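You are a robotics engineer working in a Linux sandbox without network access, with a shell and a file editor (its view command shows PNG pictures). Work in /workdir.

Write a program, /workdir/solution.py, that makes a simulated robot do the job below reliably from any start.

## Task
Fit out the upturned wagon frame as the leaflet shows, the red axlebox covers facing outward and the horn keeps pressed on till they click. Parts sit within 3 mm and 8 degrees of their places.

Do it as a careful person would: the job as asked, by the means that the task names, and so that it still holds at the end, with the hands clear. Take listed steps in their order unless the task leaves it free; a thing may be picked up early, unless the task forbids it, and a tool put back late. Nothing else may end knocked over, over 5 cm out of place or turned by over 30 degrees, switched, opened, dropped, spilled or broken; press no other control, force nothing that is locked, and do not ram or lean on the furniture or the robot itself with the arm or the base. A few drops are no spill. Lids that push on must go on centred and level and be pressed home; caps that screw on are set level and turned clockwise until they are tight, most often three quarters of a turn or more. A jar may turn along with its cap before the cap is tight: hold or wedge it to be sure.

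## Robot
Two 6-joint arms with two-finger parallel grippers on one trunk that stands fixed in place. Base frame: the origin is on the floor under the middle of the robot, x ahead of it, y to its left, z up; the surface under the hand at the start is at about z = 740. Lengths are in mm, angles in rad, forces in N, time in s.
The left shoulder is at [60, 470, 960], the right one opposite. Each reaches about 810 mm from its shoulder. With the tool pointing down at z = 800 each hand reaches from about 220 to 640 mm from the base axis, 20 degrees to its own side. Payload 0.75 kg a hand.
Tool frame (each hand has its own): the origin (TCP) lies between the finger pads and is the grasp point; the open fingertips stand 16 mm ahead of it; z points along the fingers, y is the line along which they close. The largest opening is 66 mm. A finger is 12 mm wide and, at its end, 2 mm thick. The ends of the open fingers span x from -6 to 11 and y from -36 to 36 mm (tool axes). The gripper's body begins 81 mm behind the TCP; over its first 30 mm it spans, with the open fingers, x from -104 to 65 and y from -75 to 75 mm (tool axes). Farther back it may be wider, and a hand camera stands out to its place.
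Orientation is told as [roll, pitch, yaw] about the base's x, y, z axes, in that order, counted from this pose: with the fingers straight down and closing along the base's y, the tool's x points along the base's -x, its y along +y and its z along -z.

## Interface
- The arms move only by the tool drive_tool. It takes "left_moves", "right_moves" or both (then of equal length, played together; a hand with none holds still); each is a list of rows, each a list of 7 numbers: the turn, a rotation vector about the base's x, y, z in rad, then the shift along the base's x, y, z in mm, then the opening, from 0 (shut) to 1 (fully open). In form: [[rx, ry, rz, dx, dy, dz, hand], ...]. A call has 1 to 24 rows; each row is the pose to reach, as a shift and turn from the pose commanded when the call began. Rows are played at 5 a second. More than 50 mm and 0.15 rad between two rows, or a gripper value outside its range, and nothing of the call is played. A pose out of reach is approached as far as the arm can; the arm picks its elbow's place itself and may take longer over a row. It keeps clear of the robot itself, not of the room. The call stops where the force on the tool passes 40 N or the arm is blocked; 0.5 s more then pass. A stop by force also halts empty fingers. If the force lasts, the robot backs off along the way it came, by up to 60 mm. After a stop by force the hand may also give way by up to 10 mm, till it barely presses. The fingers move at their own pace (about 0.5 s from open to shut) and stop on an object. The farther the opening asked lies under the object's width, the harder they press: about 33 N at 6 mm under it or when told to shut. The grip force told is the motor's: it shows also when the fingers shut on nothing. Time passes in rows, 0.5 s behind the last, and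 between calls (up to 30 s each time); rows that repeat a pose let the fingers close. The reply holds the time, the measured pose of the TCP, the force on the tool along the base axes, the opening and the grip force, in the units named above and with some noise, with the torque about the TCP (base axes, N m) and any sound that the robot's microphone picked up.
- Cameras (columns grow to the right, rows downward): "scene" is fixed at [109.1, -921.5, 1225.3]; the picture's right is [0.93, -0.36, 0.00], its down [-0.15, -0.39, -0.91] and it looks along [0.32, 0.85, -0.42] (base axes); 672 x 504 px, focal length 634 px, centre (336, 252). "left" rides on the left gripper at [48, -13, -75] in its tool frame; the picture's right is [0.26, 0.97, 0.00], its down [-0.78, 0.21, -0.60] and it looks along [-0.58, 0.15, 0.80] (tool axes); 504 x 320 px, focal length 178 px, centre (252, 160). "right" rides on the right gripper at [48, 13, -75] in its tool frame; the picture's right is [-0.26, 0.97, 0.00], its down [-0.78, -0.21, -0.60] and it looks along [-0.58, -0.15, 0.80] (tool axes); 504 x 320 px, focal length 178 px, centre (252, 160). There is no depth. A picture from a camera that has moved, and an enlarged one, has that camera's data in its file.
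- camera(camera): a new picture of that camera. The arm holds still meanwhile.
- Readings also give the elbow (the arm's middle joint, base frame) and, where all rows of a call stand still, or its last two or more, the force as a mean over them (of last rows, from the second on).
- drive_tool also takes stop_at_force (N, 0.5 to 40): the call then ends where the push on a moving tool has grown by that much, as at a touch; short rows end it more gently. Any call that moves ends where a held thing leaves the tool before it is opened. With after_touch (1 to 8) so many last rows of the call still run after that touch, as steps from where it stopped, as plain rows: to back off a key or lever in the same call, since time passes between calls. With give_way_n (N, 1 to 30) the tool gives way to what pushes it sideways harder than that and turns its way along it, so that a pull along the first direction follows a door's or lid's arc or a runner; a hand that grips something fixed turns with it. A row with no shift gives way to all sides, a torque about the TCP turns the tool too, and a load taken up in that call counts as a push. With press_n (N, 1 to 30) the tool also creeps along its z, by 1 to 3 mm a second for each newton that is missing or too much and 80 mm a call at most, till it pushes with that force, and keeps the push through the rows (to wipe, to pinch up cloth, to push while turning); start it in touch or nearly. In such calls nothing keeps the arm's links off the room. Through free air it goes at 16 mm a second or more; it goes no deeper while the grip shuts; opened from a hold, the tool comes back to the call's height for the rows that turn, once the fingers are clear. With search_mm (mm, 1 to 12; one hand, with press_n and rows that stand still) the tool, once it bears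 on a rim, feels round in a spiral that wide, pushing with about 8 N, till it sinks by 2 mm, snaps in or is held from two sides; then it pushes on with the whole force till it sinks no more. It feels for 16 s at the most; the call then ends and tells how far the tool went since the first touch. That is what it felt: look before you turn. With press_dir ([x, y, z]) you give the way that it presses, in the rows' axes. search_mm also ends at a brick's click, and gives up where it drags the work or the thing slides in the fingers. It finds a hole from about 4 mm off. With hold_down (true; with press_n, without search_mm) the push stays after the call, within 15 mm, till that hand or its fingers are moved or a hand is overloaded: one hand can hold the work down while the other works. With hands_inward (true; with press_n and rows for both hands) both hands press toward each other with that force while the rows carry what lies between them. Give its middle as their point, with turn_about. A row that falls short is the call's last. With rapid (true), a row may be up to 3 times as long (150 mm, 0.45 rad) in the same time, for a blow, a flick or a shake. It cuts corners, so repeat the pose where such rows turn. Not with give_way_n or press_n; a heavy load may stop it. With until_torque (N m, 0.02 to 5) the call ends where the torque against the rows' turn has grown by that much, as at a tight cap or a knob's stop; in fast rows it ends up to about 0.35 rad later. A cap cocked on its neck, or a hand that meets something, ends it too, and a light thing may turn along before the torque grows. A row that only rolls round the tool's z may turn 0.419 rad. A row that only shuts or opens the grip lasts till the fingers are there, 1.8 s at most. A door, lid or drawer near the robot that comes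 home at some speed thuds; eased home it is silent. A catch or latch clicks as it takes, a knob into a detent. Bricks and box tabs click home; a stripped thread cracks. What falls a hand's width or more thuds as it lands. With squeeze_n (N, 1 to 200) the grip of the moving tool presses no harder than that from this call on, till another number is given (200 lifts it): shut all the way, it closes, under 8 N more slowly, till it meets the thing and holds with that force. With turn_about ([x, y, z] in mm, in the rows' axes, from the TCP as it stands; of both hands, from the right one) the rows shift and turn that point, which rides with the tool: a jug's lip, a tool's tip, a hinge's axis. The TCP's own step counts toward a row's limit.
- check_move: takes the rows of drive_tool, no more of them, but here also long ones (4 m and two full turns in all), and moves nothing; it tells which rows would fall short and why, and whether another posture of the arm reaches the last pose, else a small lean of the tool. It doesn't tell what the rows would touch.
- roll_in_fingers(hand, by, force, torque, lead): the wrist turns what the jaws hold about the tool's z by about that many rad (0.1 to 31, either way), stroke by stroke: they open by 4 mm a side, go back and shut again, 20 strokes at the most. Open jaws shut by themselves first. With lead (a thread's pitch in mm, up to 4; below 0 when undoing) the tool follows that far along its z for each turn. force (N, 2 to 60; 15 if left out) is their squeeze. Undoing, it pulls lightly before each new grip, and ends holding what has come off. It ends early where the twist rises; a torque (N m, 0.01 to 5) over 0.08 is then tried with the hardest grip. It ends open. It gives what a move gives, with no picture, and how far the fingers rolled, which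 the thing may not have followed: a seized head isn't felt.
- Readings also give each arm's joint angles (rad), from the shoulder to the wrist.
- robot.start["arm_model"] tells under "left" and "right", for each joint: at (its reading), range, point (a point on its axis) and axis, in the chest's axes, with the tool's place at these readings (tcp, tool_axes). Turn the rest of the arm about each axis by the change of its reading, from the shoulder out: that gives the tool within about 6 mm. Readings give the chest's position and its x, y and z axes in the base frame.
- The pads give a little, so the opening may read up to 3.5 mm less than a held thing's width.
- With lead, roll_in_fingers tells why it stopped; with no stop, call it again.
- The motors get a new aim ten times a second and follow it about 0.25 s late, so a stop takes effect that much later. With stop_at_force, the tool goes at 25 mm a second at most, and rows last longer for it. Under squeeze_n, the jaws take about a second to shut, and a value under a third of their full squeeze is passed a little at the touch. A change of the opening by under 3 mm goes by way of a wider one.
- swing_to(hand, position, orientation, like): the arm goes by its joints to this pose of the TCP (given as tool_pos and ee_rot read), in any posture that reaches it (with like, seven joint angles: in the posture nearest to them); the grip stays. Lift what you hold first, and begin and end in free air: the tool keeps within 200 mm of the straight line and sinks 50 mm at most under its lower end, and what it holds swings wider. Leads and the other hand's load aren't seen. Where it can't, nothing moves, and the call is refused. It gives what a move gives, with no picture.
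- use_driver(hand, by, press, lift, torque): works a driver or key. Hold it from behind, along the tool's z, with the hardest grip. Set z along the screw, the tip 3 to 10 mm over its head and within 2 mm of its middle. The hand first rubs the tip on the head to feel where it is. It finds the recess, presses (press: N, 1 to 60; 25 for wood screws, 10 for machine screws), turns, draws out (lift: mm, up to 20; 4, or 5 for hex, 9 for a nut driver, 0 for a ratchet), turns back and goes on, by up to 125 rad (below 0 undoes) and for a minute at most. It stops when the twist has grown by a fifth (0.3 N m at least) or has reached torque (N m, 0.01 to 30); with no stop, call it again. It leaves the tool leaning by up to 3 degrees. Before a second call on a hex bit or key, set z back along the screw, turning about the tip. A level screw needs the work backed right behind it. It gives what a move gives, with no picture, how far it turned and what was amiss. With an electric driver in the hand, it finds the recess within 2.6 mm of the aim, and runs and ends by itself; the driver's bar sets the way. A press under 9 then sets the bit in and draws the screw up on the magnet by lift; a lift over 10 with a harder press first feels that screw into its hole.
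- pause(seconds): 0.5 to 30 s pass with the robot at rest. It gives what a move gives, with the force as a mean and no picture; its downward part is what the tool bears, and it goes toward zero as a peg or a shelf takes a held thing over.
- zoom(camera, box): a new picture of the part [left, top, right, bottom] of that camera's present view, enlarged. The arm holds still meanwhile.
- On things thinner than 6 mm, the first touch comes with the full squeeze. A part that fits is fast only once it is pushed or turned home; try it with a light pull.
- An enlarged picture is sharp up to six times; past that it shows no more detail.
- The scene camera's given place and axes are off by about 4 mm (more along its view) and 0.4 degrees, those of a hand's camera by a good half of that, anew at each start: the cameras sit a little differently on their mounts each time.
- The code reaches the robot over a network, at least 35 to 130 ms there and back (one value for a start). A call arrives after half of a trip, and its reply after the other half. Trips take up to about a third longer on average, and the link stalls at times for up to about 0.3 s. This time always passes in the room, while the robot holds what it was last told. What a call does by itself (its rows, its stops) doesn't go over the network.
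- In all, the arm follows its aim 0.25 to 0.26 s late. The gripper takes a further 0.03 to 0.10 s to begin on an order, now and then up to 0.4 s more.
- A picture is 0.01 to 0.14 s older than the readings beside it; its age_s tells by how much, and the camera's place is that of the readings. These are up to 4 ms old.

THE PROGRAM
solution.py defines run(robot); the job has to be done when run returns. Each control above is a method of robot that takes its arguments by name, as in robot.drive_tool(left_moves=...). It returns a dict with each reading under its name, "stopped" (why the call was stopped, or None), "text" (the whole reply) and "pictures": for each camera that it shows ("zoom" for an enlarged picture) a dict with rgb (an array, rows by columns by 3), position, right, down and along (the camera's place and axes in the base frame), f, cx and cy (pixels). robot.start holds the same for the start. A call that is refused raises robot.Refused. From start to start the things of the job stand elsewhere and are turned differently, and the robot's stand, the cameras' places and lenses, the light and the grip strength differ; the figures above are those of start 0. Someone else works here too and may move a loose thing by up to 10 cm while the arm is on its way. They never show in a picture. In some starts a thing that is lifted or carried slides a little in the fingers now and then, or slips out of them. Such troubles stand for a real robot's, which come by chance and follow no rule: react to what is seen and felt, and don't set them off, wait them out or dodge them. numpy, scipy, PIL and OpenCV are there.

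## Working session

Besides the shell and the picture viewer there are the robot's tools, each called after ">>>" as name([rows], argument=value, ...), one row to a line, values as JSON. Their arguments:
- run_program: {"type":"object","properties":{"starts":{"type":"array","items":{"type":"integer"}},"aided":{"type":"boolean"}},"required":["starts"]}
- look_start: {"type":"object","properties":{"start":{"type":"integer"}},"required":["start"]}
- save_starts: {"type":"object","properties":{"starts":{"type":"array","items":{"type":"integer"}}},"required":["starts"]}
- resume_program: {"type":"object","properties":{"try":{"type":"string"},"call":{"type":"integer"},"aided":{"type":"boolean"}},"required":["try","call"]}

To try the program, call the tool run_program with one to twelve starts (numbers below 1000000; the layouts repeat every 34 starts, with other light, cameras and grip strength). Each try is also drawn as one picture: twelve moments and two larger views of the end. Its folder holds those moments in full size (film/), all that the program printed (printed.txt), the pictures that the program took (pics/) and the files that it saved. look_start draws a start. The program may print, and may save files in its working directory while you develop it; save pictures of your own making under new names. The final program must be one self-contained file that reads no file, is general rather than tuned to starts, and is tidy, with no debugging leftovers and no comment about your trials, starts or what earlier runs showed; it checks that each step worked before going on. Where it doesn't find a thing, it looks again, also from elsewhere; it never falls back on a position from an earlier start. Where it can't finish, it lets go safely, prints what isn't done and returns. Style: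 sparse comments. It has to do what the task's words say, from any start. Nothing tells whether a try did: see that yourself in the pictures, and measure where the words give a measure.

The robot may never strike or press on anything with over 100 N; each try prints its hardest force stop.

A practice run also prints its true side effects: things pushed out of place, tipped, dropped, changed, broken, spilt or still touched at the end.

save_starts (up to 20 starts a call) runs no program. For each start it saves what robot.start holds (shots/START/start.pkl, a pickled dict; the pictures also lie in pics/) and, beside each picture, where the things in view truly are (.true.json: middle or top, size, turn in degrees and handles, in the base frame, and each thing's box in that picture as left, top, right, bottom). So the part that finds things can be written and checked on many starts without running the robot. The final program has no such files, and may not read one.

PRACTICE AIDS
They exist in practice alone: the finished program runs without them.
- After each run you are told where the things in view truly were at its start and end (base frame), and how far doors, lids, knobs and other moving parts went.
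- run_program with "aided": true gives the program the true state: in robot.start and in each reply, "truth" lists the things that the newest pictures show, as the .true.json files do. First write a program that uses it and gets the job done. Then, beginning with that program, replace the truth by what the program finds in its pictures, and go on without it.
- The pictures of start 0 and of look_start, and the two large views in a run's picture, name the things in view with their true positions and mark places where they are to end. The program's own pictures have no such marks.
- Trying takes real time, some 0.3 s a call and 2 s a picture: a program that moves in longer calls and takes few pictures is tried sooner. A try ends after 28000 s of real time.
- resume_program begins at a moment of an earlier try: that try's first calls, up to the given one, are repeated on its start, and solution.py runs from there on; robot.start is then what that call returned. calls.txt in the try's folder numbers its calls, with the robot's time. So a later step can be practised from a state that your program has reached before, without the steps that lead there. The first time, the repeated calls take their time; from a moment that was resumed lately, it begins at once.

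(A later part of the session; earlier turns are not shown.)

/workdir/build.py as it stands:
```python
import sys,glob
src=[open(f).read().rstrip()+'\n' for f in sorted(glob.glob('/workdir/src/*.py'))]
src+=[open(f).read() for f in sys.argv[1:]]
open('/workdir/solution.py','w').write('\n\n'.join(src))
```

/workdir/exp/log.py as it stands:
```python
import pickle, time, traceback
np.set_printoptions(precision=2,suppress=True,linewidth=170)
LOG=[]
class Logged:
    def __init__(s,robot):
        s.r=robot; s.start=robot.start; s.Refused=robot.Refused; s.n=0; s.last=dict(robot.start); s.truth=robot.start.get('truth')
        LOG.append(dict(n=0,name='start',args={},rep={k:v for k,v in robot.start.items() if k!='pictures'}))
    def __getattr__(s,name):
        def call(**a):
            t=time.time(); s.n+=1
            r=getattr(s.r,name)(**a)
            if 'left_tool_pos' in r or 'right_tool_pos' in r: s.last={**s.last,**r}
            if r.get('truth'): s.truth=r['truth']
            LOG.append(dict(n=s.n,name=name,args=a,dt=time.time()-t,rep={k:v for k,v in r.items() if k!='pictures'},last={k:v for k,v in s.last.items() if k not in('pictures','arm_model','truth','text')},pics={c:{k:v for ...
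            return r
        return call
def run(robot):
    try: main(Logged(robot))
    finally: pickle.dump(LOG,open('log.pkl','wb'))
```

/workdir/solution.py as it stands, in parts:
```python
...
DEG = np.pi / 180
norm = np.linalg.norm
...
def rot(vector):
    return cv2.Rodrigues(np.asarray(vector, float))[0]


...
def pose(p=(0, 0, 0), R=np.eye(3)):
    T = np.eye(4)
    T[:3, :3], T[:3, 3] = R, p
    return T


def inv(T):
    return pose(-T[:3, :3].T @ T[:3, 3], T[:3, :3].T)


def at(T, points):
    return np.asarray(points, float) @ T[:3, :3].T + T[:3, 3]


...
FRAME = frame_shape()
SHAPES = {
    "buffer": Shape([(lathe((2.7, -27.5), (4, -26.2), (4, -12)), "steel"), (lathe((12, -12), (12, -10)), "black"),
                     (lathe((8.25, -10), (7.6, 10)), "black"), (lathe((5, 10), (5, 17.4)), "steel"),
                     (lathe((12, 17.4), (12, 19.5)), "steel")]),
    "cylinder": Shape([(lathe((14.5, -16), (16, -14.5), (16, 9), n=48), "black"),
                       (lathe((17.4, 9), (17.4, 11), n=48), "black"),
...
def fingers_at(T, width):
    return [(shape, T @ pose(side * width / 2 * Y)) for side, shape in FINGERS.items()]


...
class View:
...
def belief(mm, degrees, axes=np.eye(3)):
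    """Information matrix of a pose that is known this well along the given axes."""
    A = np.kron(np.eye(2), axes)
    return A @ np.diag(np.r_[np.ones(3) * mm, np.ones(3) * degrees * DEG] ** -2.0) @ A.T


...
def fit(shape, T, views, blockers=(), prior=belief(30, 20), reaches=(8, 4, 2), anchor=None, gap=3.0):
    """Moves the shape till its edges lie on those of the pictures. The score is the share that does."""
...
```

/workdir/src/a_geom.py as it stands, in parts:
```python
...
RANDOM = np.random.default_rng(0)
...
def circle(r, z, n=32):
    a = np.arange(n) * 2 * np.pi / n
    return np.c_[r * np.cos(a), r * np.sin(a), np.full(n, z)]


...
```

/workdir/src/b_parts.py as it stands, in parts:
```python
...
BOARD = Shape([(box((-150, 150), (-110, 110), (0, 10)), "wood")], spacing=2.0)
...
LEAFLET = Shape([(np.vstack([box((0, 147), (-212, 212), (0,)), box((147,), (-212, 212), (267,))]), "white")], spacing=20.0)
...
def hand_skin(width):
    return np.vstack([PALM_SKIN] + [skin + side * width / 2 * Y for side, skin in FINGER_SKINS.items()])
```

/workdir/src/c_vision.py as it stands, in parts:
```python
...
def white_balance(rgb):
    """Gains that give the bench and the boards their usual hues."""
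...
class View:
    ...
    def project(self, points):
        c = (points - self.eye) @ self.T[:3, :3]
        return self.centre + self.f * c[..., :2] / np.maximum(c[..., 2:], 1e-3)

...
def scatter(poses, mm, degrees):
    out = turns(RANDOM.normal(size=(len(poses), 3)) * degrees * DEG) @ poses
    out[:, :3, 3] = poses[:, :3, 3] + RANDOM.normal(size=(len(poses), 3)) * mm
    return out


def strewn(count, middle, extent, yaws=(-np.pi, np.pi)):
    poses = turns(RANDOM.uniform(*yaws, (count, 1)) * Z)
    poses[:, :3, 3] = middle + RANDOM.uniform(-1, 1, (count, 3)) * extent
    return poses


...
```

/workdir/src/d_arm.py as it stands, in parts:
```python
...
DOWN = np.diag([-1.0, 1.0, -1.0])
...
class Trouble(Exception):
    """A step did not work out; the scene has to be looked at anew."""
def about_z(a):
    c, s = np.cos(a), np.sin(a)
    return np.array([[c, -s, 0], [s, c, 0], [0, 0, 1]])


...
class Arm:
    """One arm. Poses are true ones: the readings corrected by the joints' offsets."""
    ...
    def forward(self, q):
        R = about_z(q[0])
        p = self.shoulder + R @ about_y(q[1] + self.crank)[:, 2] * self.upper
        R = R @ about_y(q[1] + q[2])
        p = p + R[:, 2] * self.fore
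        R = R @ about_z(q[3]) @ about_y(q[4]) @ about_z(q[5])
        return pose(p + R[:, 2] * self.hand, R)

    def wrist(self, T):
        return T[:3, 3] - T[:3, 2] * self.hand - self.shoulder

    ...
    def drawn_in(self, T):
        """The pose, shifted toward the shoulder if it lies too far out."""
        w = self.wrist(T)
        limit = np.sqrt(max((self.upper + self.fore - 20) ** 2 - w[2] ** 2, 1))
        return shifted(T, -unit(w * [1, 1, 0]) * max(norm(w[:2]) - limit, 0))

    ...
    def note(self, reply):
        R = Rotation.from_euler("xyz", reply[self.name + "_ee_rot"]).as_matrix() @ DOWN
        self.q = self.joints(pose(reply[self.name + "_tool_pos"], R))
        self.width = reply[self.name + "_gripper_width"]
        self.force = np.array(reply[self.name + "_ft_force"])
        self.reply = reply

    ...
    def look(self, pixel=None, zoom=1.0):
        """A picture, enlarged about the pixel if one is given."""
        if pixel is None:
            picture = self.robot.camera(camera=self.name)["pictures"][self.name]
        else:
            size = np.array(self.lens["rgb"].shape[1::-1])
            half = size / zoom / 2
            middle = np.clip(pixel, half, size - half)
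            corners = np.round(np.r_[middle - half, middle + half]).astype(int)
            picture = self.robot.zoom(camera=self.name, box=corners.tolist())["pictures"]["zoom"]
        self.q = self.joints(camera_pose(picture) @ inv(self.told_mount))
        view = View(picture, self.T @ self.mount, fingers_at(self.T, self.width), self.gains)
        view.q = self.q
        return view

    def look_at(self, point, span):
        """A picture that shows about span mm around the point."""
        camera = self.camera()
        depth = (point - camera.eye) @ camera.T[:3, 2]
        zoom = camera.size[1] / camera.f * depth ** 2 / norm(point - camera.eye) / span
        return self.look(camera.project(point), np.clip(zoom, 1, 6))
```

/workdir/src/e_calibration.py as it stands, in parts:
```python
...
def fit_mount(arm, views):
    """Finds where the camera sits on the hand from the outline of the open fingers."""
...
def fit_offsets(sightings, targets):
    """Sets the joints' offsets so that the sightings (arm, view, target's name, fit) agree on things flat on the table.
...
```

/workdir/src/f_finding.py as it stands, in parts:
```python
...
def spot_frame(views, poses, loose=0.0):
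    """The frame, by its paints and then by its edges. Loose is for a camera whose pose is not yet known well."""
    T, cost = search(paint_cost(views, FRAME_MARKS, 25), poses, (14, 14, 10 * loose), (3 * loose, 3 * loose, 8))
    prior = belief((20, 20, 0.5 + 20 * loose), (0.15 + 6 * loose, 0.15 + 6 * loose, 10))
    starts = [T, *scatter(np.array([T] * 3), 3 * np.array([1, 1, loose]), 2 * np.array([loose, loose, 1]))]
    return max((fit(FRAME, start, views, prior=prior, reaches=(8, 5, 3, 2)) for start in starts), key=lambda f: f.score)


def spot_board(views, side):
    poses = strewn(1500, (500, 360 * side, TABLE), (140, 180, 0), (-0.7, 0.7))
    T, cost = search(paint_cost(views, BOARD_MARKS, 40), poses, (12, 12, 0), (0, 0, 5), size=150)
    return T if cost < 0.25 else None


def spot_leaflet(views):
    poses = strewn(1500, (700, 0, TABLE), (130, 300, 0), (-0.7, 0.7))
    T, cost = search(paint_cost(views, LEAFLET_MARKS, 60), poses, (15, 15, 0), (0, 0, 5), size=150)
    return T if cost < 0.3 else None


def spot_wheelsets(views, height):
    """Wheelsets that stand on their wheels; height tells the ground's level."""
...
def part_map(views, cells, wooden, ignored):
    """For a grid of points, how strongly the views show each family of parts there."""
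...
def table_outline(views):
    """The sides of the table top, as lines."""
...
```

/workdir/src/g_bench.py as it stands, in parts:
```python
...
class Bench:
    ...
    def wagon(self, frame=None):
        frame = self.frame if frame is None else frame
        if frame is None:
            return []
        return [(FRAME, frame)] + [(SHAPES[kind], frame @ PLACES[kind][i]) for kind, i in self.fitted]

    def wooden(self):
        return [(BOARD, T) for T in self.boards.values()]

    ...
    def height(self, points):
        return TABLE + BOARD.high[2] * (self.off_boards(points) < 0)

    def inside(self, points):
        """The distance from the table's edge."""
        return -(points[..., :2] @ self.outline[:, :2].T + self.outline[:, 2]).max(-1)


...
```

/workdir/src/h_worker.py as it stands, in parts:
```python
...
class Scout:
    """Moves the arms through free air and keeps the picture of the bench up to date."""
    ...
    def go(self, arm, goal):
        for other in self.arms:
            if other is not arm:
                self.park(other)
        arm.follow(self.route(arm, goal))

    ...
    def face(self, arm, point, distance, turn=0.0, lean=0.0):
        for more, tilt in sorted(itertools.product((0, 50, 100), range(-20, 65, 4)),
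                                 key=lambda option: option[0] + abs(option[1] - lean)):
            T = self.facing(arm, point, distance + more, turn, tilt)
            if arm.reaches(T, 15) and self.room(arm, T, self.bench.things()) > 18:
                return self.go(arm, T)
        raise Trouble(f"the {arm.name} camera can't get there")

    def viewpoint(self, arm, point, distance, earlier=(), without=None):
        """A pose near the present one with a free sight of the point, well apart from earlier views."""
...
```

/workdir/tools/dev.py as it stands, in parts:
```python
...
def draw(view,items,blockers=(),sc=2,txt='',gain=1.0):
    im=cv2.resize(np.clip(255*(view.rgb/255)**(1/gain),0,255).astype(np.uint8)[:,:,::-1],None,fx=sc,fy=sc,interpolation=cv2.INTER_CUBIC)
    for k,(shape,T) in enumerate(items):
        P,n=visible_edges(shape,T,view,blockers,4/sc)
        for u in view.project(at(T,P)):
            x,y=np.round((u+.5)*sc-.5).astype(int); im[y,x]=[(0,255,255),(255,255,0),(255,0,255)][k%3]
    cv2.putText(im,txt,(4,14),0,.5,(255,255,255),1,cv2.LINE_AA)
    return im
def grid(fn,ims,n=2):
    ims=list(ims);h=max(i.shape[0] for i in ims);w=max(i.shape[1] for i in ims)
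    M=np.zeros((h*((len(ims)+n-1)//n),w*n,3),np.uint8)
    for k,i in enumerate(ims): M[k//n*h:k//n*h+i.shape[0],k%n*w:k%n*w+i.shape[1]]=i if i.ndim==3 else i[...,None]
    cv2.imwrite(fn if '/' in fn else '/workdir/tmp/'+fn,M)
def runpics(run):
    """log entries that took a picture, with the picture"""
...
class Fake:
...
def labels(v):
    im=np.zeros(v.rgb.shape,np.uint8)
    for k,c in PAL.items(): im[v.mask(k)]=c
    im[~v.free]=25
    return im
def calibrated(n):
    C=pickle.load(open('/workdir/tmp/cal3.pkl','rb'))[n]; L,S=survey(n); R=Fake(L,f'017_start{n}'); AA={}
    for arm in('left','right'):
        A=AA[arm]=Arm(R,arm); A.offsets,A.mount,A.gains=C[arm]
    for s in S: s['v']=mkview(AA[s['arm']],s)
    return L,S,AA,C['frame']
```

```bash
cd /workdir && python - <<'E'
s=open('src/d_arm.py').read()
s=s.replace('''        view = View(picture, self.T @ self.mount, fingers_at(self.T, self.width), self.gains)
        view.q = self.q
        return view''','''        return self.view(picture, self.q)

    def view(self, picture, q):
        T = self.forward(q + self.offsets)
        view = View(picture, T @ self.mount, fingers_at(T, self.width), self.gains)
        view.source, view.q = picture, q
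        return view''')
open('src/d_arm.py','w').write(s)
s=open('src/h_worker.py').read()
s+='''
    def sight_frame(self, arm):
        """Looks for the frame before the arm is calibrated."""
        for x, y, turn in ((490, 0, 40), (480, 140, 20), (480, -140, 60), (400, 0, 0), (580, 0, 40)):
            self.face(arm, np.array([x, y, TABLE]), 400, turn * arm.side, 20)
            picture = arm.look().source
            arm.gains = white_balance(picture["rgb"])
            view = arm.view(picture, arm.q)
            found = spot_frame([view], strewn(8000, (520, 0, TABLE), (230, 320, 10)), 1.0)
            if found.score > 0.6 and found.count > 350:
                return view, found
        raise Trouble("the wagon frame is not to be seen")

    def calibrate(self):
        """Finds the cameras' mounts and the joints' offsets from views of the frame."""
        sightings, targets = [], {}
        for arm in self.arms:
            first, found = self.sight_frame(arm)
            views, fingers = [first], []
            for distance, turn, lean in ((260, 0, 25), (230, -70, 0), (300, 0, 0), (230, 75, 0), (300, 130, 0)):
                self.face(arm, found.T[:3, 3] + 30 * Z, distance, turn * arm.side, lean)
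                views.append(arm.look())
                if abs(turn) < 100:
                    fingers.append(arm.look(first.centre - [0, 10], 2.5))
            if fit_mount(arm, fingers).score < 0.75:
                raise Trouble(f"the {arm.name} fingers are not to be seen")
            if found.T[:3, 0] @ targets.setdefault("frame", found.T)[:3, 0] < 0:
                found.T = found.T @ pose(R=about_z(np.pi))
            for k, old in enumerate(views):
                view = arm.view(old.source, old.q)
                guesses = scatter(np.array([targets["frame"] if k else found.T] * 300), 5, 1)
                sightings.append((arm, view, "frame", spot_frame([view], guesses, 0.5)))
                misses = fit_offsets(sightings, targets)
        if (misses > 15).sum() > 1 or max(abs(arm.offsets[0]) for arm in self.arms) > 4.5 * DEG:
            raise Trouble("the views of the frame don't agree")
        self.bench.frame = targets["frame"]

    def sweep(self, arm, vary=0.0):
        """Pictures of this arm's half of the table: whole ones and enlarged ones."""
        whole, enlarged = [], []
        for x, y, lean in ((350, 120, 0), (455, 150, 0), (540, 180, 6), (600, 220, 20),
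                           (600, 420, 20), (550, 420, 3), (455, 420, 0), (350, 400, 0)):
            dx, dy, turn = RANDOM.uniform(-1, 1, 3) * vary * (45, 60, 0.5)
            self.go(arm, arm.drawn_in(pose((x + dx, (y + dy) * arm.side, 1015), rot([0, -lean * DEG, turn]) @ DOWN)))
            whole.append(arm.look())
            enlarged += [arm.look((u, 0), 2) for u in (0, whole[0].size[0])]
        return [(arm, view) for view in whole], [(arm, view) for view in enlarged]

    def map_fixtures(self, whole):
        bench, views = self.bench, [view for _, view in whole]
        for arm in {arm for arm, _ in whole}:
            board = spot_board([view for by, view in whole if by is arm], arm.side)
            if board is not None:
                bench.boards[arm.name] = board
        if bench.leaflet is None:
            bench.leaflet, bench.outline = spot_leaflet(views), table_outline(views)
        if bench.leaflet is None or len(bench.boards) < 2:
            raise Trouble("the boards or the leaflet are not to be seen")
'''
open('src/h_worker.py','w').write(s)
s=open('src/h_worker.py').read()
s=s.replace('''        self.bench.frame = targets["frame"]
''','''        self.bench.frame = targets["frame"]
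        return [sighting[:2] for sighting in sightings]

    def recalibrate(self, shots):
        """Refines the calibration with the boards, which lie at other reaches than the frame."""
        targets = {"frame": self.bench.frame, **self.bench.boards}
        for _ in range(2):
            sightings = []
            for arm, old in shots:
                view = arm.view(old.source, old.q)
                for name, shape in (("frame", FRAME), (arm.name, BOARD)):
                    if norm(view.eye - targets[name][:3, 3]) < 480:
                        found = fit(shape, targets[name], [view], prior=belief(3, 0.5), reaches=(4, 2))
                        if found.score > 0.6 and found.count > 60:
                            sightings.append((arm, view, name, found))
            fit_offsets(sightings, targets)
        self.bench.frame, self.bench.boards = targets.pop("frame"), targets
''')
s+='''
    def clues(self, views):
        """A grid over the table, and where on it the views show parts."""
        bench = self.bench
        cells = np.stack(np.meshgrid(np.arange(220, 860, 3.0), np.arange(-700, 700, 3.0), [0.0]), -1)[:, :, 0]
        cells[..., 2] = bench.height(cells) + 8
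        votes = part_map(views, cells, bench.wooden(), bench.wagon() + [(LEAFLET, bench.leaflet)])
        return cells, cv2.GaussianBlur(votes * (bench.inside(cells) > 5)[..., None], (0, 0), 1.7)
'''
open('src/h_worker.py','w').write(s)
E
cat >> exp/log.py <<'E'
_look=Arm.look
def look(self,*a,**k):
    v=_look(self,*a,**k)
    LOG[-1].update(arm=self.name,q=v.q,cam=v.T,tool=self.T,width=self.width,gains=self.gains,tag=TAG[0],stack=[f.name for f in traceback.extract_stack()[-5:-1]])
    return v
Arm.look=look
TAG=[None]
E
cat >> tools/dev.py <<'E'
def runviews(run):
    L,E=runpics(run)
    for e in E: e['v']=View(e['pic'],e['cam'],fingers_at(e['tool'],e['width']),e['gains'])
    return L,E
E
cat > exp/e10.py <<'E'
def main(r):
    J=Scout(r); B=J.bench; shots=J.calibrate()
    w1,e1=J.sweep(J.arms[1]); w2,e2=J.sweep(J.arms[0]); J.map_fixtures(w1+w2); J.recalibrate(shots+w1+w2)
    cells,M=J.clues([a.view(v.source,v.q) for a,v in e1+e2])
    print('t',r.last['time_s'],time.process_time())
    ws=spot_wheelsets([a.view(v.source,v.q) for a,v in w2],B.height)
    cv2.imwrite('map.png',(M.clip(0,1)[::-1,::-1][...,[0,2,1]]*255).astype(np.uint8).transpose(1,0,2))
    S=M.max(2); todo=[(T[:3,3],3) for T in ws]
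    for T in ws: S[SHAPES['wheelset'].distance(at(inv(T),cells.reshape(-1,3))).reshape(S.shape)<28]=0
    while S.max()>.3:
        k=np.unravel_index(S.argmax(),S.shape); todo.append((cells[k],M[k].argmax())); print('%.2f'%S.max(),end=' '); S[norm(cells-cells[k],axis=2)<(16,24,30)[M[k].argmax()]]=0
    for i,(p,f) in enumerate(sorted(todo,key=lambda t:-t[0][1])):
        A=J.arms[int(p[1]<170)]; V=[]; TAG[0]=(i,p,f)
        for k in range(2):
            J.go(A,J.viewpoint(A,p,230 if f==3 else 175,V)); V.append(A.look_at(p,(50,65,80,190)[f]))
    pickle.dump(dict(B.__dict__),open('B.pkl','wb'))
E
python build.py exp/log.py exp/e10.py; grep -n "environ\|setNumThreads" solution.py | head -3
```

```text
(no output)
```

>>> run_program(starts=[0,2,8,10,15], aided=true)

```text
start 0: the program ran to its end; ended at 276 s after 244 calls; force stops 0; side effects: none; picture: runs/018_start0/film.png
truly, at the start (base frame, mm): wagon frame middle [494.0, 9.0, 774.0], turned -84.0 degrees; axle spring middle [599.0, -257.0, 746.0], turned -92.0 degrees; axlebox middle [296.0, -80.0, 750.0], turned -4.0 degrees; buffer middle [304.0, 349.0, 762.0], turned 3.0 degrees; axle spring middle [377.0, -80.0, 749.0], turned 61.0 degrees; axlebox middle [355.0, -281.0, 760.0], turned 38.0 degrees; buffer middle [309.0, 254.0, 762.0], turned 3.0 degrees; axle spring middle [588.0, -313.0, 749.0], turned 28.0 degrees; axlebox middle [460.0, -325.0, 760.0], turned -105.0 degrees; buffer middle [361.0, 367.0, 762.0], turned -177.0 degrees; axle spring middle [540.0, -432.0, 759.0], turned -112.0 degrees; axlebox middle [307.0, -153.0, 750.0], turned 61.0 degrees; buffer middle [366.0, 272.0, 762.0], turned -177.0 degrees; wheelset middle [487.0, 367.0, 781.0], turned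 -87.0 degrees; wheelset middle [493.0, 267.0, 781.0], turned -87.0 degrees; brake cylinder middle [460.0, -221.0, 771.0], turned 65.0 degrees
truly, at the end (base frame, mm): wagon frame middle [494.0, 9.0, 774.0], turned -84.0 degrees; axle spring middle [599.0, -257.0, 746.0], turned -92.0 degrees; axlebox middle [296.0, -80.0, 750.0], turned -4.0 degrees; buffer middle [304.0, 349.0, 762.0], turned 3.0 degrees; axle spring middle [377.0, -80.0, 749.0], turned 61.0 degrees; axlebox middle [348.0, -364.0, 760.0], turned 47.0 degrees; buffer middle [309.0, 254.0, 762.0], turned 3.0 degrees; axle spring middle [588.0, -313.0, 749.0], turned 28.0 degrees; axlebox middle [460.0, -325.0, 760.0], turned -105.0 degrees; buffer middle [361.0, 367.0, 762.0], turned -177.0 degrees; axle spring middle [540.0, -432.0, 759.0], turned -112.0 degrees; axlebox middle [307.0, -153.0, 750.0], turned 61.0 degrees; buffer middle [366.0, 272.0, 762.0], turned -177.0 degrees; wheelset middle [487.0, 367.0, 781.0], turned -87.0 degrees; wheelset middle [493.0, 267.0, 781.0], turned -87.0 degrees; brake cylinder middle [460.0, -221.0, 771.0], turned 65.0 degrees
t 78.3 12.959900621
1.39 1.31 1.30 1.20 0.91 0.83 0.83 0.76 0.76 0.74 0.74 0.70 0.62 0.62 0.61 0.59 0.56 0.55 0.54 0.49 0.39 0.39 0.38 0.38 0.37 0.36 0.35 0.35 0.34 0.33 0.33 0.31 0.31 0.30

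start 2: the program crashed; ended at 208 s after 203 calls; force stops 0; side effects: none; picture: runs/018_start2/film.png
truly, at the start (base frame, mm): wagon frame middle [533.0, 128.0, 774.0], turned -88.0 degrees; axle spring middle [673.0, -244.0, 749.0], turned 67.0 degrees; axlebox middle [443.0, -298.0, 760.0], turned 113.0 degrees; buffer middle [336.0, 474.0, 762.0], turned 1.0 degrees; axle spring middle [416.0, -185.0, 759.0], turned 91.0 degrees; axlebox middle [318.0, -231.0, 755.0], turned 178.0 degrees; buffer middle [338.0, 379.0, 762.0], turned 1.0 degrees; axle spring middle [289.0, 111.0, 749.0], turned -109.0 degrees; axlebox middle [364.0, -98.0, 750.0], turned -114.0 degrees; buffer middle [394.0, 489.0, 762.0], turned -179.0 degrees; axle spring middle [405.0, 42.0, 749.0], turned 178.0 degrees; axlebox middle [382.0, -377.0, 750.0], turned -169.0 degrees; buffer middle [395.0, 394.0, 762.0], turned -179.0 degrees; wheelset middle [520.0, 485.0, 781.0], turned -89.0 degrees; wheelset middle [522.0, 385.0, 781.0], turned -89.0 degrees; brake cylinder middle [490.0, -95.0, 761.0], turned 79.0 degrees
truly, at the end (base frame, mm): wagon frame middle [533.0, 128.0, 774.0], turned -88.0 degrees; axle spring middle [673.0, -244.0, 749.0], turned 67.0 degrees; axlebox middle [443.0, -298.0, 760.0], turned 113.0 degrees; buffer middle [336.0, 474.0, 762.0], turned 1.0 degrees; axle spring middle [416.0, -185.0, 759.0], turned 91.0 degrees; axlebox middle [318.0, -231.0, 755.0], turned 178.0 degrees; buffer middle [338.0, 379.0, 762.0], turned 1.0 degrees; axle spring middle [289.0, 111.0, 749.0], turned -109.0 degrees; axlebox middle [364.0, -98.0, 750.0], turned -114.0 degrees; buffer middle [394.0, 489.0, 762.0], turned -179.0 degrees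; axle spring middle [405.0, 42.0, 749.0], turned 178.0 degrees; axlebox middle [382.0, -377.0, 750.0], turned -169.0 degrees; buffer middle [395.0, 394.0, 762.0], turned -179.0 degrees; wheelset middle [520.0, 485.0, 781.0], turned -89.0 degrees; wheelset middle [522.0, 385.0, 781.0], turned -89.0 degrees; brake cylinder middle [490.0, -95.0, 761.0], turned 79.0 degrees
t 77.0 13.165533955
1.42 1.30 0.93 0.93 0.92 0.82 0.81 0.80 0.79 0.76 0.76 0.74 0.73 0.70 0.69 0.67 0.54 0.49 0.48 0.48 0.45 0.43 0.42 0.41 0.39 0.39 0.38 0.37 0.34 0.33 0.33 Traceback (most recent call last):
  File "<frozen runpy>", line 203, in _run_module_as_main
  File "<frozen runpy>", line 88, in _run_code
  File "solution.py", line 1158, in run
    try: main(Logged(robot))
         ~~~~^^^^^^^^^^^^^^^
  File "solution.py", line 1183, in main
    J.go(A,J.viewpoint(A,p,230 if f==3 else 175,V)); V.append(A.look_at(p,(50,65,80,190)[f]))
    ~~~~^^^^^^^^^^^^^^^^^^^^^^^^^^^^^^^^^^^^^^^^^^^
  File "solution.py", line 1026, in go
    arm.follow(self.route(arm, goal))
               ~~~~~~~~~~^^^^^^^^^^^
  File "solution.py", line 1002, in route
    ends = [(T[:3, 3], self.room(arm, T, things) - 1.5) for T in (start, goal)]
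             ~^^^^^^^
TypeError: 'NoneType' object is not subscriptable

start 8: the program crashed; ended at 149 s after 142 calls; force stops 0; side effects: none; picture: runs/018_start8/film.png
truly, at the start (base frame, mm): wagon frame middle [551.0, -23.0, 774.0], turned -92.0 degrees; axle spring middle [340.0, 40.0, 749.0], turned -103.0 degrees; axlebox middle [305.0, -322.0, 750.0], turned -132.0 degrees; buffer middle [331.0, 316.0, 762.0], turned -1.0 degrees; axlebox middle [480.0, -367.0, 760.0], turned 35.0 degrees; buffer middle [329.0, 221.0, 762.0], turned -1.0 degrees; axle spring middle [509.0, -285.0, 759.0], turned 6.0 degrees; axlebox middle [649.0, -239.0, 750.0], turned 113.0 degrees; buffer middle [389.0, 330.0, 762.0], turned 179.0 degrees; axle spring middle [598.0, -258.0, 759.0], turned -84.0 degrees; axlebox middle [312.0, -188.0, 750.0], turned 44.0 degrees; buffer middle [387.0, 235.0, 762.0], turned 179.0 degrees; wheelset middle [515.0, 321.0, 781.0], turned -91.0 degrees; wheelset middle [513.0, 221.0, 781.0], turned -91.0 degrees; brake cylinder middle [406.0, -362.0, 771.0], turned 136.0 degrees; horn keep middle [364.0, -99.0, 746.0], turned 117.0 degrees
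truly, at the end (base frame, mm): wagon frame middle [551.0, -23.0, 774.0], turned -92.0 degrees; axle spring middle [340.0, 40.0, 749.0], turned -103.0 degrees; axlebox middle [305.0, -322.0, 750.0], turned -132.0 degrees; buffer middle [331.0, 316.0, 762.0], turned -1.0 degrees; axlebox middle [480.0, -367.0, 760.0], turned 35.0 degrees; buffer middle [329.0, 221.0, 762.0], turned -1.0 degrees; axle spring middle [509.0, -285.0, 759.0], turned 6.0 degrees; axlebox middle [649.0, -239.0, 750.0], turned 113.0 degrees; buffer middle [389.0, 330.0, 762.0], turned 179.0 degrees; axle spring middle [598.0, -258.0, 759.0], turned -84.0 degrees; axlebox middle [312.0, -188.0, 750.0], turned 44.0 degrees; buffer middle [387.0, 235.0, 762.0], turned 179.0 degrees; wheelset middle [515.0, 321.0, 781.0], turned -91.0 degrees; wheelset middle [513.0, 221.0, 781.0], turned -91.0 degrees; brake cylinder middle [406.0, -362.0, 771.0], turned 136.0 degrees; horn keep middle [364.0, -99.0, 746.0], turned 117.0 degrees
t 77.0 12.3930351
1.37 1.22 1.10 1.05 0.90 0.86 0.82 0.79 0.76 0.75 0.74 0.73 0.73 0.73 0.72 0.71 0.68 0.67 0.52 0.49 0.36 0.35 0.34 0.34 Traceback (most recent call last):
  File "<frozen runpy>", line 203, in _run_module_as_main
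  File "<frozen runpy>", line 88, in _run_code
  File "solution.py", line 1158, in run
    try: main(Logged(robot))
         ~~~~^^^^^^^^^^^^^^^
  File "solution.py", line 1183, in main
    J.go(A,J.viewpoint(A,p,230 if f==3 else 175,V)); V.append(A.look_at(p,(50,65,80,190)[f]))
    ~~~~^^^^^^^^^^^^^^^^^^^^^^^^^^^^^^^^^^^^^^^^^^^
  File "solution.py", line 1026, in go
    arm.follow(self.route(arm, goal))
    ~~~~~~~~~~^^^^^^^^^^^^^^^^^^^^^^^
  File "solution.py", line 714, in follow
    self.play([q + self.lead(q, np.clip((q - p) / 0.001, -1, 1)) for p, q in zip([self.q] + path, path)], **options)
    ~~~~~~~~~^^^^^^^^^^^^^^^^^^^^^^^^^^^^^^^^^^^^^^^^^^^^^^^^^^^^^^^^^^^^^^^^^^^^^^^^^^^^^^^^^^^^^^^^^^^^^^^^^^^^^^^
  File "solution.py", line 693, in play
    raise Trouble(f"{self.name} arm: {self.reply['stopped'] or 'out of reach'}")
<run_path>.Trouble: right arm: out of reach

start 10: the program crashed; ended at 217 s after 190 calls; force stops 0; side effects: none; picture: runs/018_start10/film.png
truly, at the start (base frame, mm): wagon frame middle [539.0, 16.0, 774.0], turned -92.0 degrees; axle spring middle [310.0, -128.0, 749.0], turned 45.0 degrees; axlebox middle [530.0, -194.0, 753.0], turned -150.0 degrees; buffer middle [362.0, 404.0, 762.0], turned -5.0 degrees; axle spring middle [554.0, -309.0, 759.0], turned 102.0 degrees; axlebox middle [341.0, -56.0, 750.0], turned 166.0 degrees; buffer middle [354.0, 310.0, 762.0], turned -5.0 degrees; axle spring middle [452.0, -398.0, 759.0], turned -1.0 degrees; axlebox middle [433.0, -189.0, 750.0], turned 119.0 degrees; buffer middle [421.0, 414.0, 762.0], turned 175.0 degrees; axle spring middle [350.0, -236.0, 759.0], turned 66.0 degrees; axlebox middle [298.0, -292.0, 750.0], turned -9.0 degrees; buffer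 middle [413.0, 319.0, 762.0], turned 175.0 degrees; wheelset middle [547.0, 396.0, 781.0], turned -95.0 degrees; wheelset middle [538.0, 297.0, 781.0], turned -95.0 degrees; brake cylinder middle [617.0, -173.0, 761.0], turned 93.0 degrees
truly, at the end (base frame, mm): wagon frame middle [539.0, 16.0, 774.0], turned -92.0 degrees; axle spring middle [310.0, -128.0, 749.0], turned 45.0 degrees; axlebox middle [530.0, -194.0, 753.0], turned -150.0 degrees; buffer middle [362.0, 404.0, 762.0], turned -5.0 degrees; axle spring middle [554.0, -309.0, 759.0], turned 102.0 degrees; axlebox middle [341.0, -56.0, 750.0], turned 166.0 degrees; buffer middle [354.0, 310.0, 762.0], turned -5.0 degrees; axle spring middle [452.0, -398.0, 759.0], turned -1.0 degrees; axlebox middle [433.0, -189.0, 750.0], turned 119.0 degrees; buffer middle [421.0, 414.0, 762.0], turned 175.0 degrees; axle spring middle [350.0, -236.0, 759.0], turned 66.0 degrees; axlebox middle [298.0, -292.0, 750.0], turned -9.0 degrees; buffer middle [413.0, 319.0, 762.0], turned 175.0 degrees; wheelset middle [547.0, 396.0, 781.0], turned -95.0 degrees; wheelset middle [538.0, 297.0, 781.0], turned -95.0 degrees; brake cylinder middle [617.0, -173.0, 761.0], turned 93.0 degrees
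t 83.8 13.074537469
1.09 1.08 0.93 0.86 0.83 0.83 0.82 0.80 0.79 0.79 0.79 0.75 0.74 0.74 0.73 0.73 0.73 0.55 0.44 0.43 0.38 0.38 0.37 0.35 0.32 0.32 Traceback (most recent call last):
  File "<frozen runpy>", line 203, in _run_module_as_main
  File "<frozen runpy>", line 88, in _run_code
  File "solution.py", line 1158, in run
    try: main(Logged(robot))
         ~~~~^^^^^^^^^^^^^^^
  File "solution.py", line 1183, in main
    J.go(A,J.viewpoint(A,p,230 if f==3 else 175,V)); V.append(A.look_at(p,(50,65,80,190)[f]))
    ~~~~^^^^^^^^^^^^^^^^^^^^^^^^^^^^^^^^^^^^^^^^^^^
  File "solution.py", line 1026, in go
    arm.follow(self.route(arm, goal))
    ~~~~~~~~~~^^^^^^^^^^^^^^^^^^^^^^^
  File "solution.py", line 714, in follow
    self.play([q + self.lead(q, np.clip((q - p) / 0.001, -1, 1)) for p, q in zip([self.q] + path, path)], **options)
    ~~~~~~~~~^^^^^^^^^^^^^^^^^^^^^^^^^^^^^^^^^^^^^^^^^^^^^^^^^^^^^^^^^^^^^^^^^^^^^^^^^^^^^^^^^^^^^^^^^^^^^^^^^^^^^^^
  File "solution.py", line 693, in play
    raise Trouble(f"{self.name} arm: {self.reply['stopped'] or 'out of reach'}")
<run_path>.Trouble: right arm: out of reach

start 15: the program ran to its end; ended at 202 s after 198 calls; force stops 0; side effects: none; picture: runs/018_start15/film.png
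truly, at the start (base frame, mm): wagon frame middle [477.0, 121.0, 774.0], turned 178.0 degrees; axle spring middle [314.0, -258.0, 749.0], turned 149.0 degrees; axlebox middle [366.0, -80.0, 750.0], turned 143.0 degrees; buffer middle [365.0, 413.0, 762.0], turned -1.0 degrees; axle spring middle [342.0, -248.0, 759.0], turned 116.0 degrees; axlebox middle [469.0, -276.0, 760.0], turned 171.0 degrees; buffer middle [363.0, 318.0, 762.0], turned -1.0 degrees; axle spring middle [653.0, -200.0, 749.0], turned -152.0 degrees; axlebox middle [414.0, -25.0, 750.0], turned -161.0 degrees; buffer middle [423.0, 426.0, 762.0], turned 179.0 degrees; axle spring middle [598.0, -384.0, 759.0], turned -120.0 degrees; axlebox middle [478.0, -83.0, 750.0], turned -134.0 degrees; buffer middle [422.0, 331.0, 762.0], turned 179.0 degrees; wheelset middle [550.0, 417.0, 781.0], turned -91.0 degrees; wheelset middle [548.0, 317.0, 781.0], turned -91.0 degrees; brake cylinder middle [291.0, -189.0, 757.0], turned -88.0 degrees
truly, at the end (base frame, mm): wagon frame middle [477.0, 121.0, 774.0], turned 178.0 degrees; axle spring middle [314.0, -258.0, 749.0], turned 149.0 degrees; axlebox middle [366.0, -80.0, 750.0], turned 143.0 degrees; buffer middle [365.0, 413.0, 762.0], turned -1.0 degrees; axle spring middle [342.0, -248.0, 759.0], turned 116.0 degrees; axlebox middle [469.0, -276.0, 760.0], turned 171.0 degrees; buffer middle [363.0, 318.0, 762.0], turned -1.0 degrees; axle spring middle [653.0, -200.0, 749.0], turned -152.0 degrees; buffer middle [423.0, 426.0, 762.0], turned 179.0 degrees; axle spring middle [598.0, -384.0, 759.0], turned -120.0 degrees; buffer middle [422.0, 331.0, 762.0], turned 179.0 degrees; wheelset middle [550.0, 417.0, 781.0], turned -91.0 degrees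; wheelset middle [548.0, 317.0, 781.0], turned -91.0 degrees; brake cylinder middle [291.0, -189.0, 757.0], turned -88.0 degrees; horn keep middle [592.0, -225.0, 756.0], turned 113.0 degrees; horn keep middle [426.0, -492.0, 746.0], turned 46.0 degrees
t 75.9 13.391678076
1.44 1.26 1.13 1.10 0.84 0.82 0.81 0.81 0.80 0.80 0.77 0.77 0.73 0.71 0.69 0.66 0.63 0.52 0.43 0.40 0.37 0.32
```

```bash
cd /workdir
cat > tmp/t1.py <<'E'
exec(open('/workdir/tools/dev.py').read())
for n in (8,10):
    L,E=runviews(f'018_start{n}'); l=L[-1]; print([ (k,v) for k,v in l['rep'].items() if 'reach' in k], len(l['args']['right_moves']), l['rep']['right_joint angles'], [x for x in L[:-1] if x['name']=='drive_tool'][-1]['rep']['right_joint angles'])
ims=[]
for n in (0,2,8,10,15):
    L,E=runviews(f'018_start{n}'); im=cv2.imread(f'runs/018_start{n}/map.png')
    for e in E:
        if e['tag']: p=e['tag'][1]; cv2.circle(im,(int((700-p[1])/3),int((860-p[0])/3)),3,(255,255,255),1)
    ims.append(im)
grid('a.png',ims,3)
E
python tmp/t1.py
```

```text
[('right hand out of reach, approached as far as the arm can', "row 9 (row 9: the arm would meet the robot's body; short by 8.0 mm and 0.07 rad)")] 9 [1.285, 0.384, 0.0, 2.065, -0.747, 0.873, 0.169] [0.853, 0.489, 0.0, 1.669, 0.026, 1.155, -0.827]
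[('right hand out of reach, approached as far as the arm can', "row 9 (row 9: the arm would meet the robot's body; short by 10.0 mm and 0.105 rad)")] 9 [1.171, 0.192, 0.0, 2.347, -0.672, 0.846, 0.234] [0.628, 0.262, 0.0, 2.026, 0.08, 1.03, -0.874]
```

View /workdir/tmp/a.png

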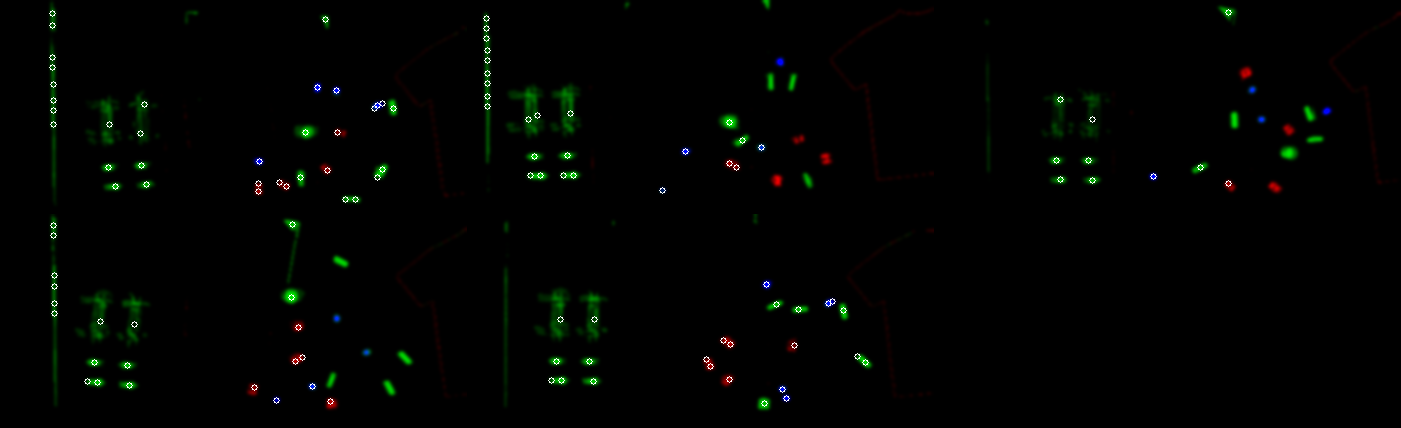

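```bash
cd /workdir && cat > tmp/t1.py <<'E'
exec(open('/workdir/tools/dev.py').read())
out=[];ims=[]
for n in (0,2,8,10,15):
    L,E=runviews(f'018_start{n}'); A=Arm(Fake(L,f'018_start{n}'),'right')
    for l in L:
        if l['name']=='drive_tool' and 'right_moves' in l['args']:
            A.note(l['rep']); w=A.wrist(A.T)+A.shoulder; P=at(A.T,hand_skin(66))
            if w[0]<250: out.append((w.round().tolist(),P[P[:,0].argmin()].round().tolist(),any('reach' in k for k in l['rep'])))
    last=None
    for e in E:
        if e['tag'] and e['tag'][2]==1 and (last is None or last[0]==e['tag'][0] or norm(last[1]-e['tag'][1])>40):
            last=e['tag']; v=e['v'];u=np.clip(v.project(e['tag'][1]).astype(int),110,[394,210]);c=np.s_[u[1]-110:u[1]+110,u[0]-110:u[0]+110]
            ims.append(cv2.resize(np.vstack([draw(v,[],sc=1)[c],labels(v)[c]]),None,fx=.7,fy=.7,interpolation=cv2.INTER_AREA))
for o in sorted(out)[:12]:print(o)
grid('a.png',ims,12)
E
python tmp/t1.py
```

```text
([161.0, -125.0, 985.0], [128.0, -87.0, 977.0], True)
([171.0, -207.0, 996.0], [132.0, -260.0, 893.0], True)
([171.0, 83.0, 1015.0], [134.0, 100.0, 1016.0], False)
([220.0, 21.0, 1016.0], [186.0, 44.0, 1020.0], False)
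([232.0, -172.0, 978.0], [156.0, -244.0, 915.0], False)
([246.0, -285.0, 987.0], [188.0, -327.0, 888.0], False)
```

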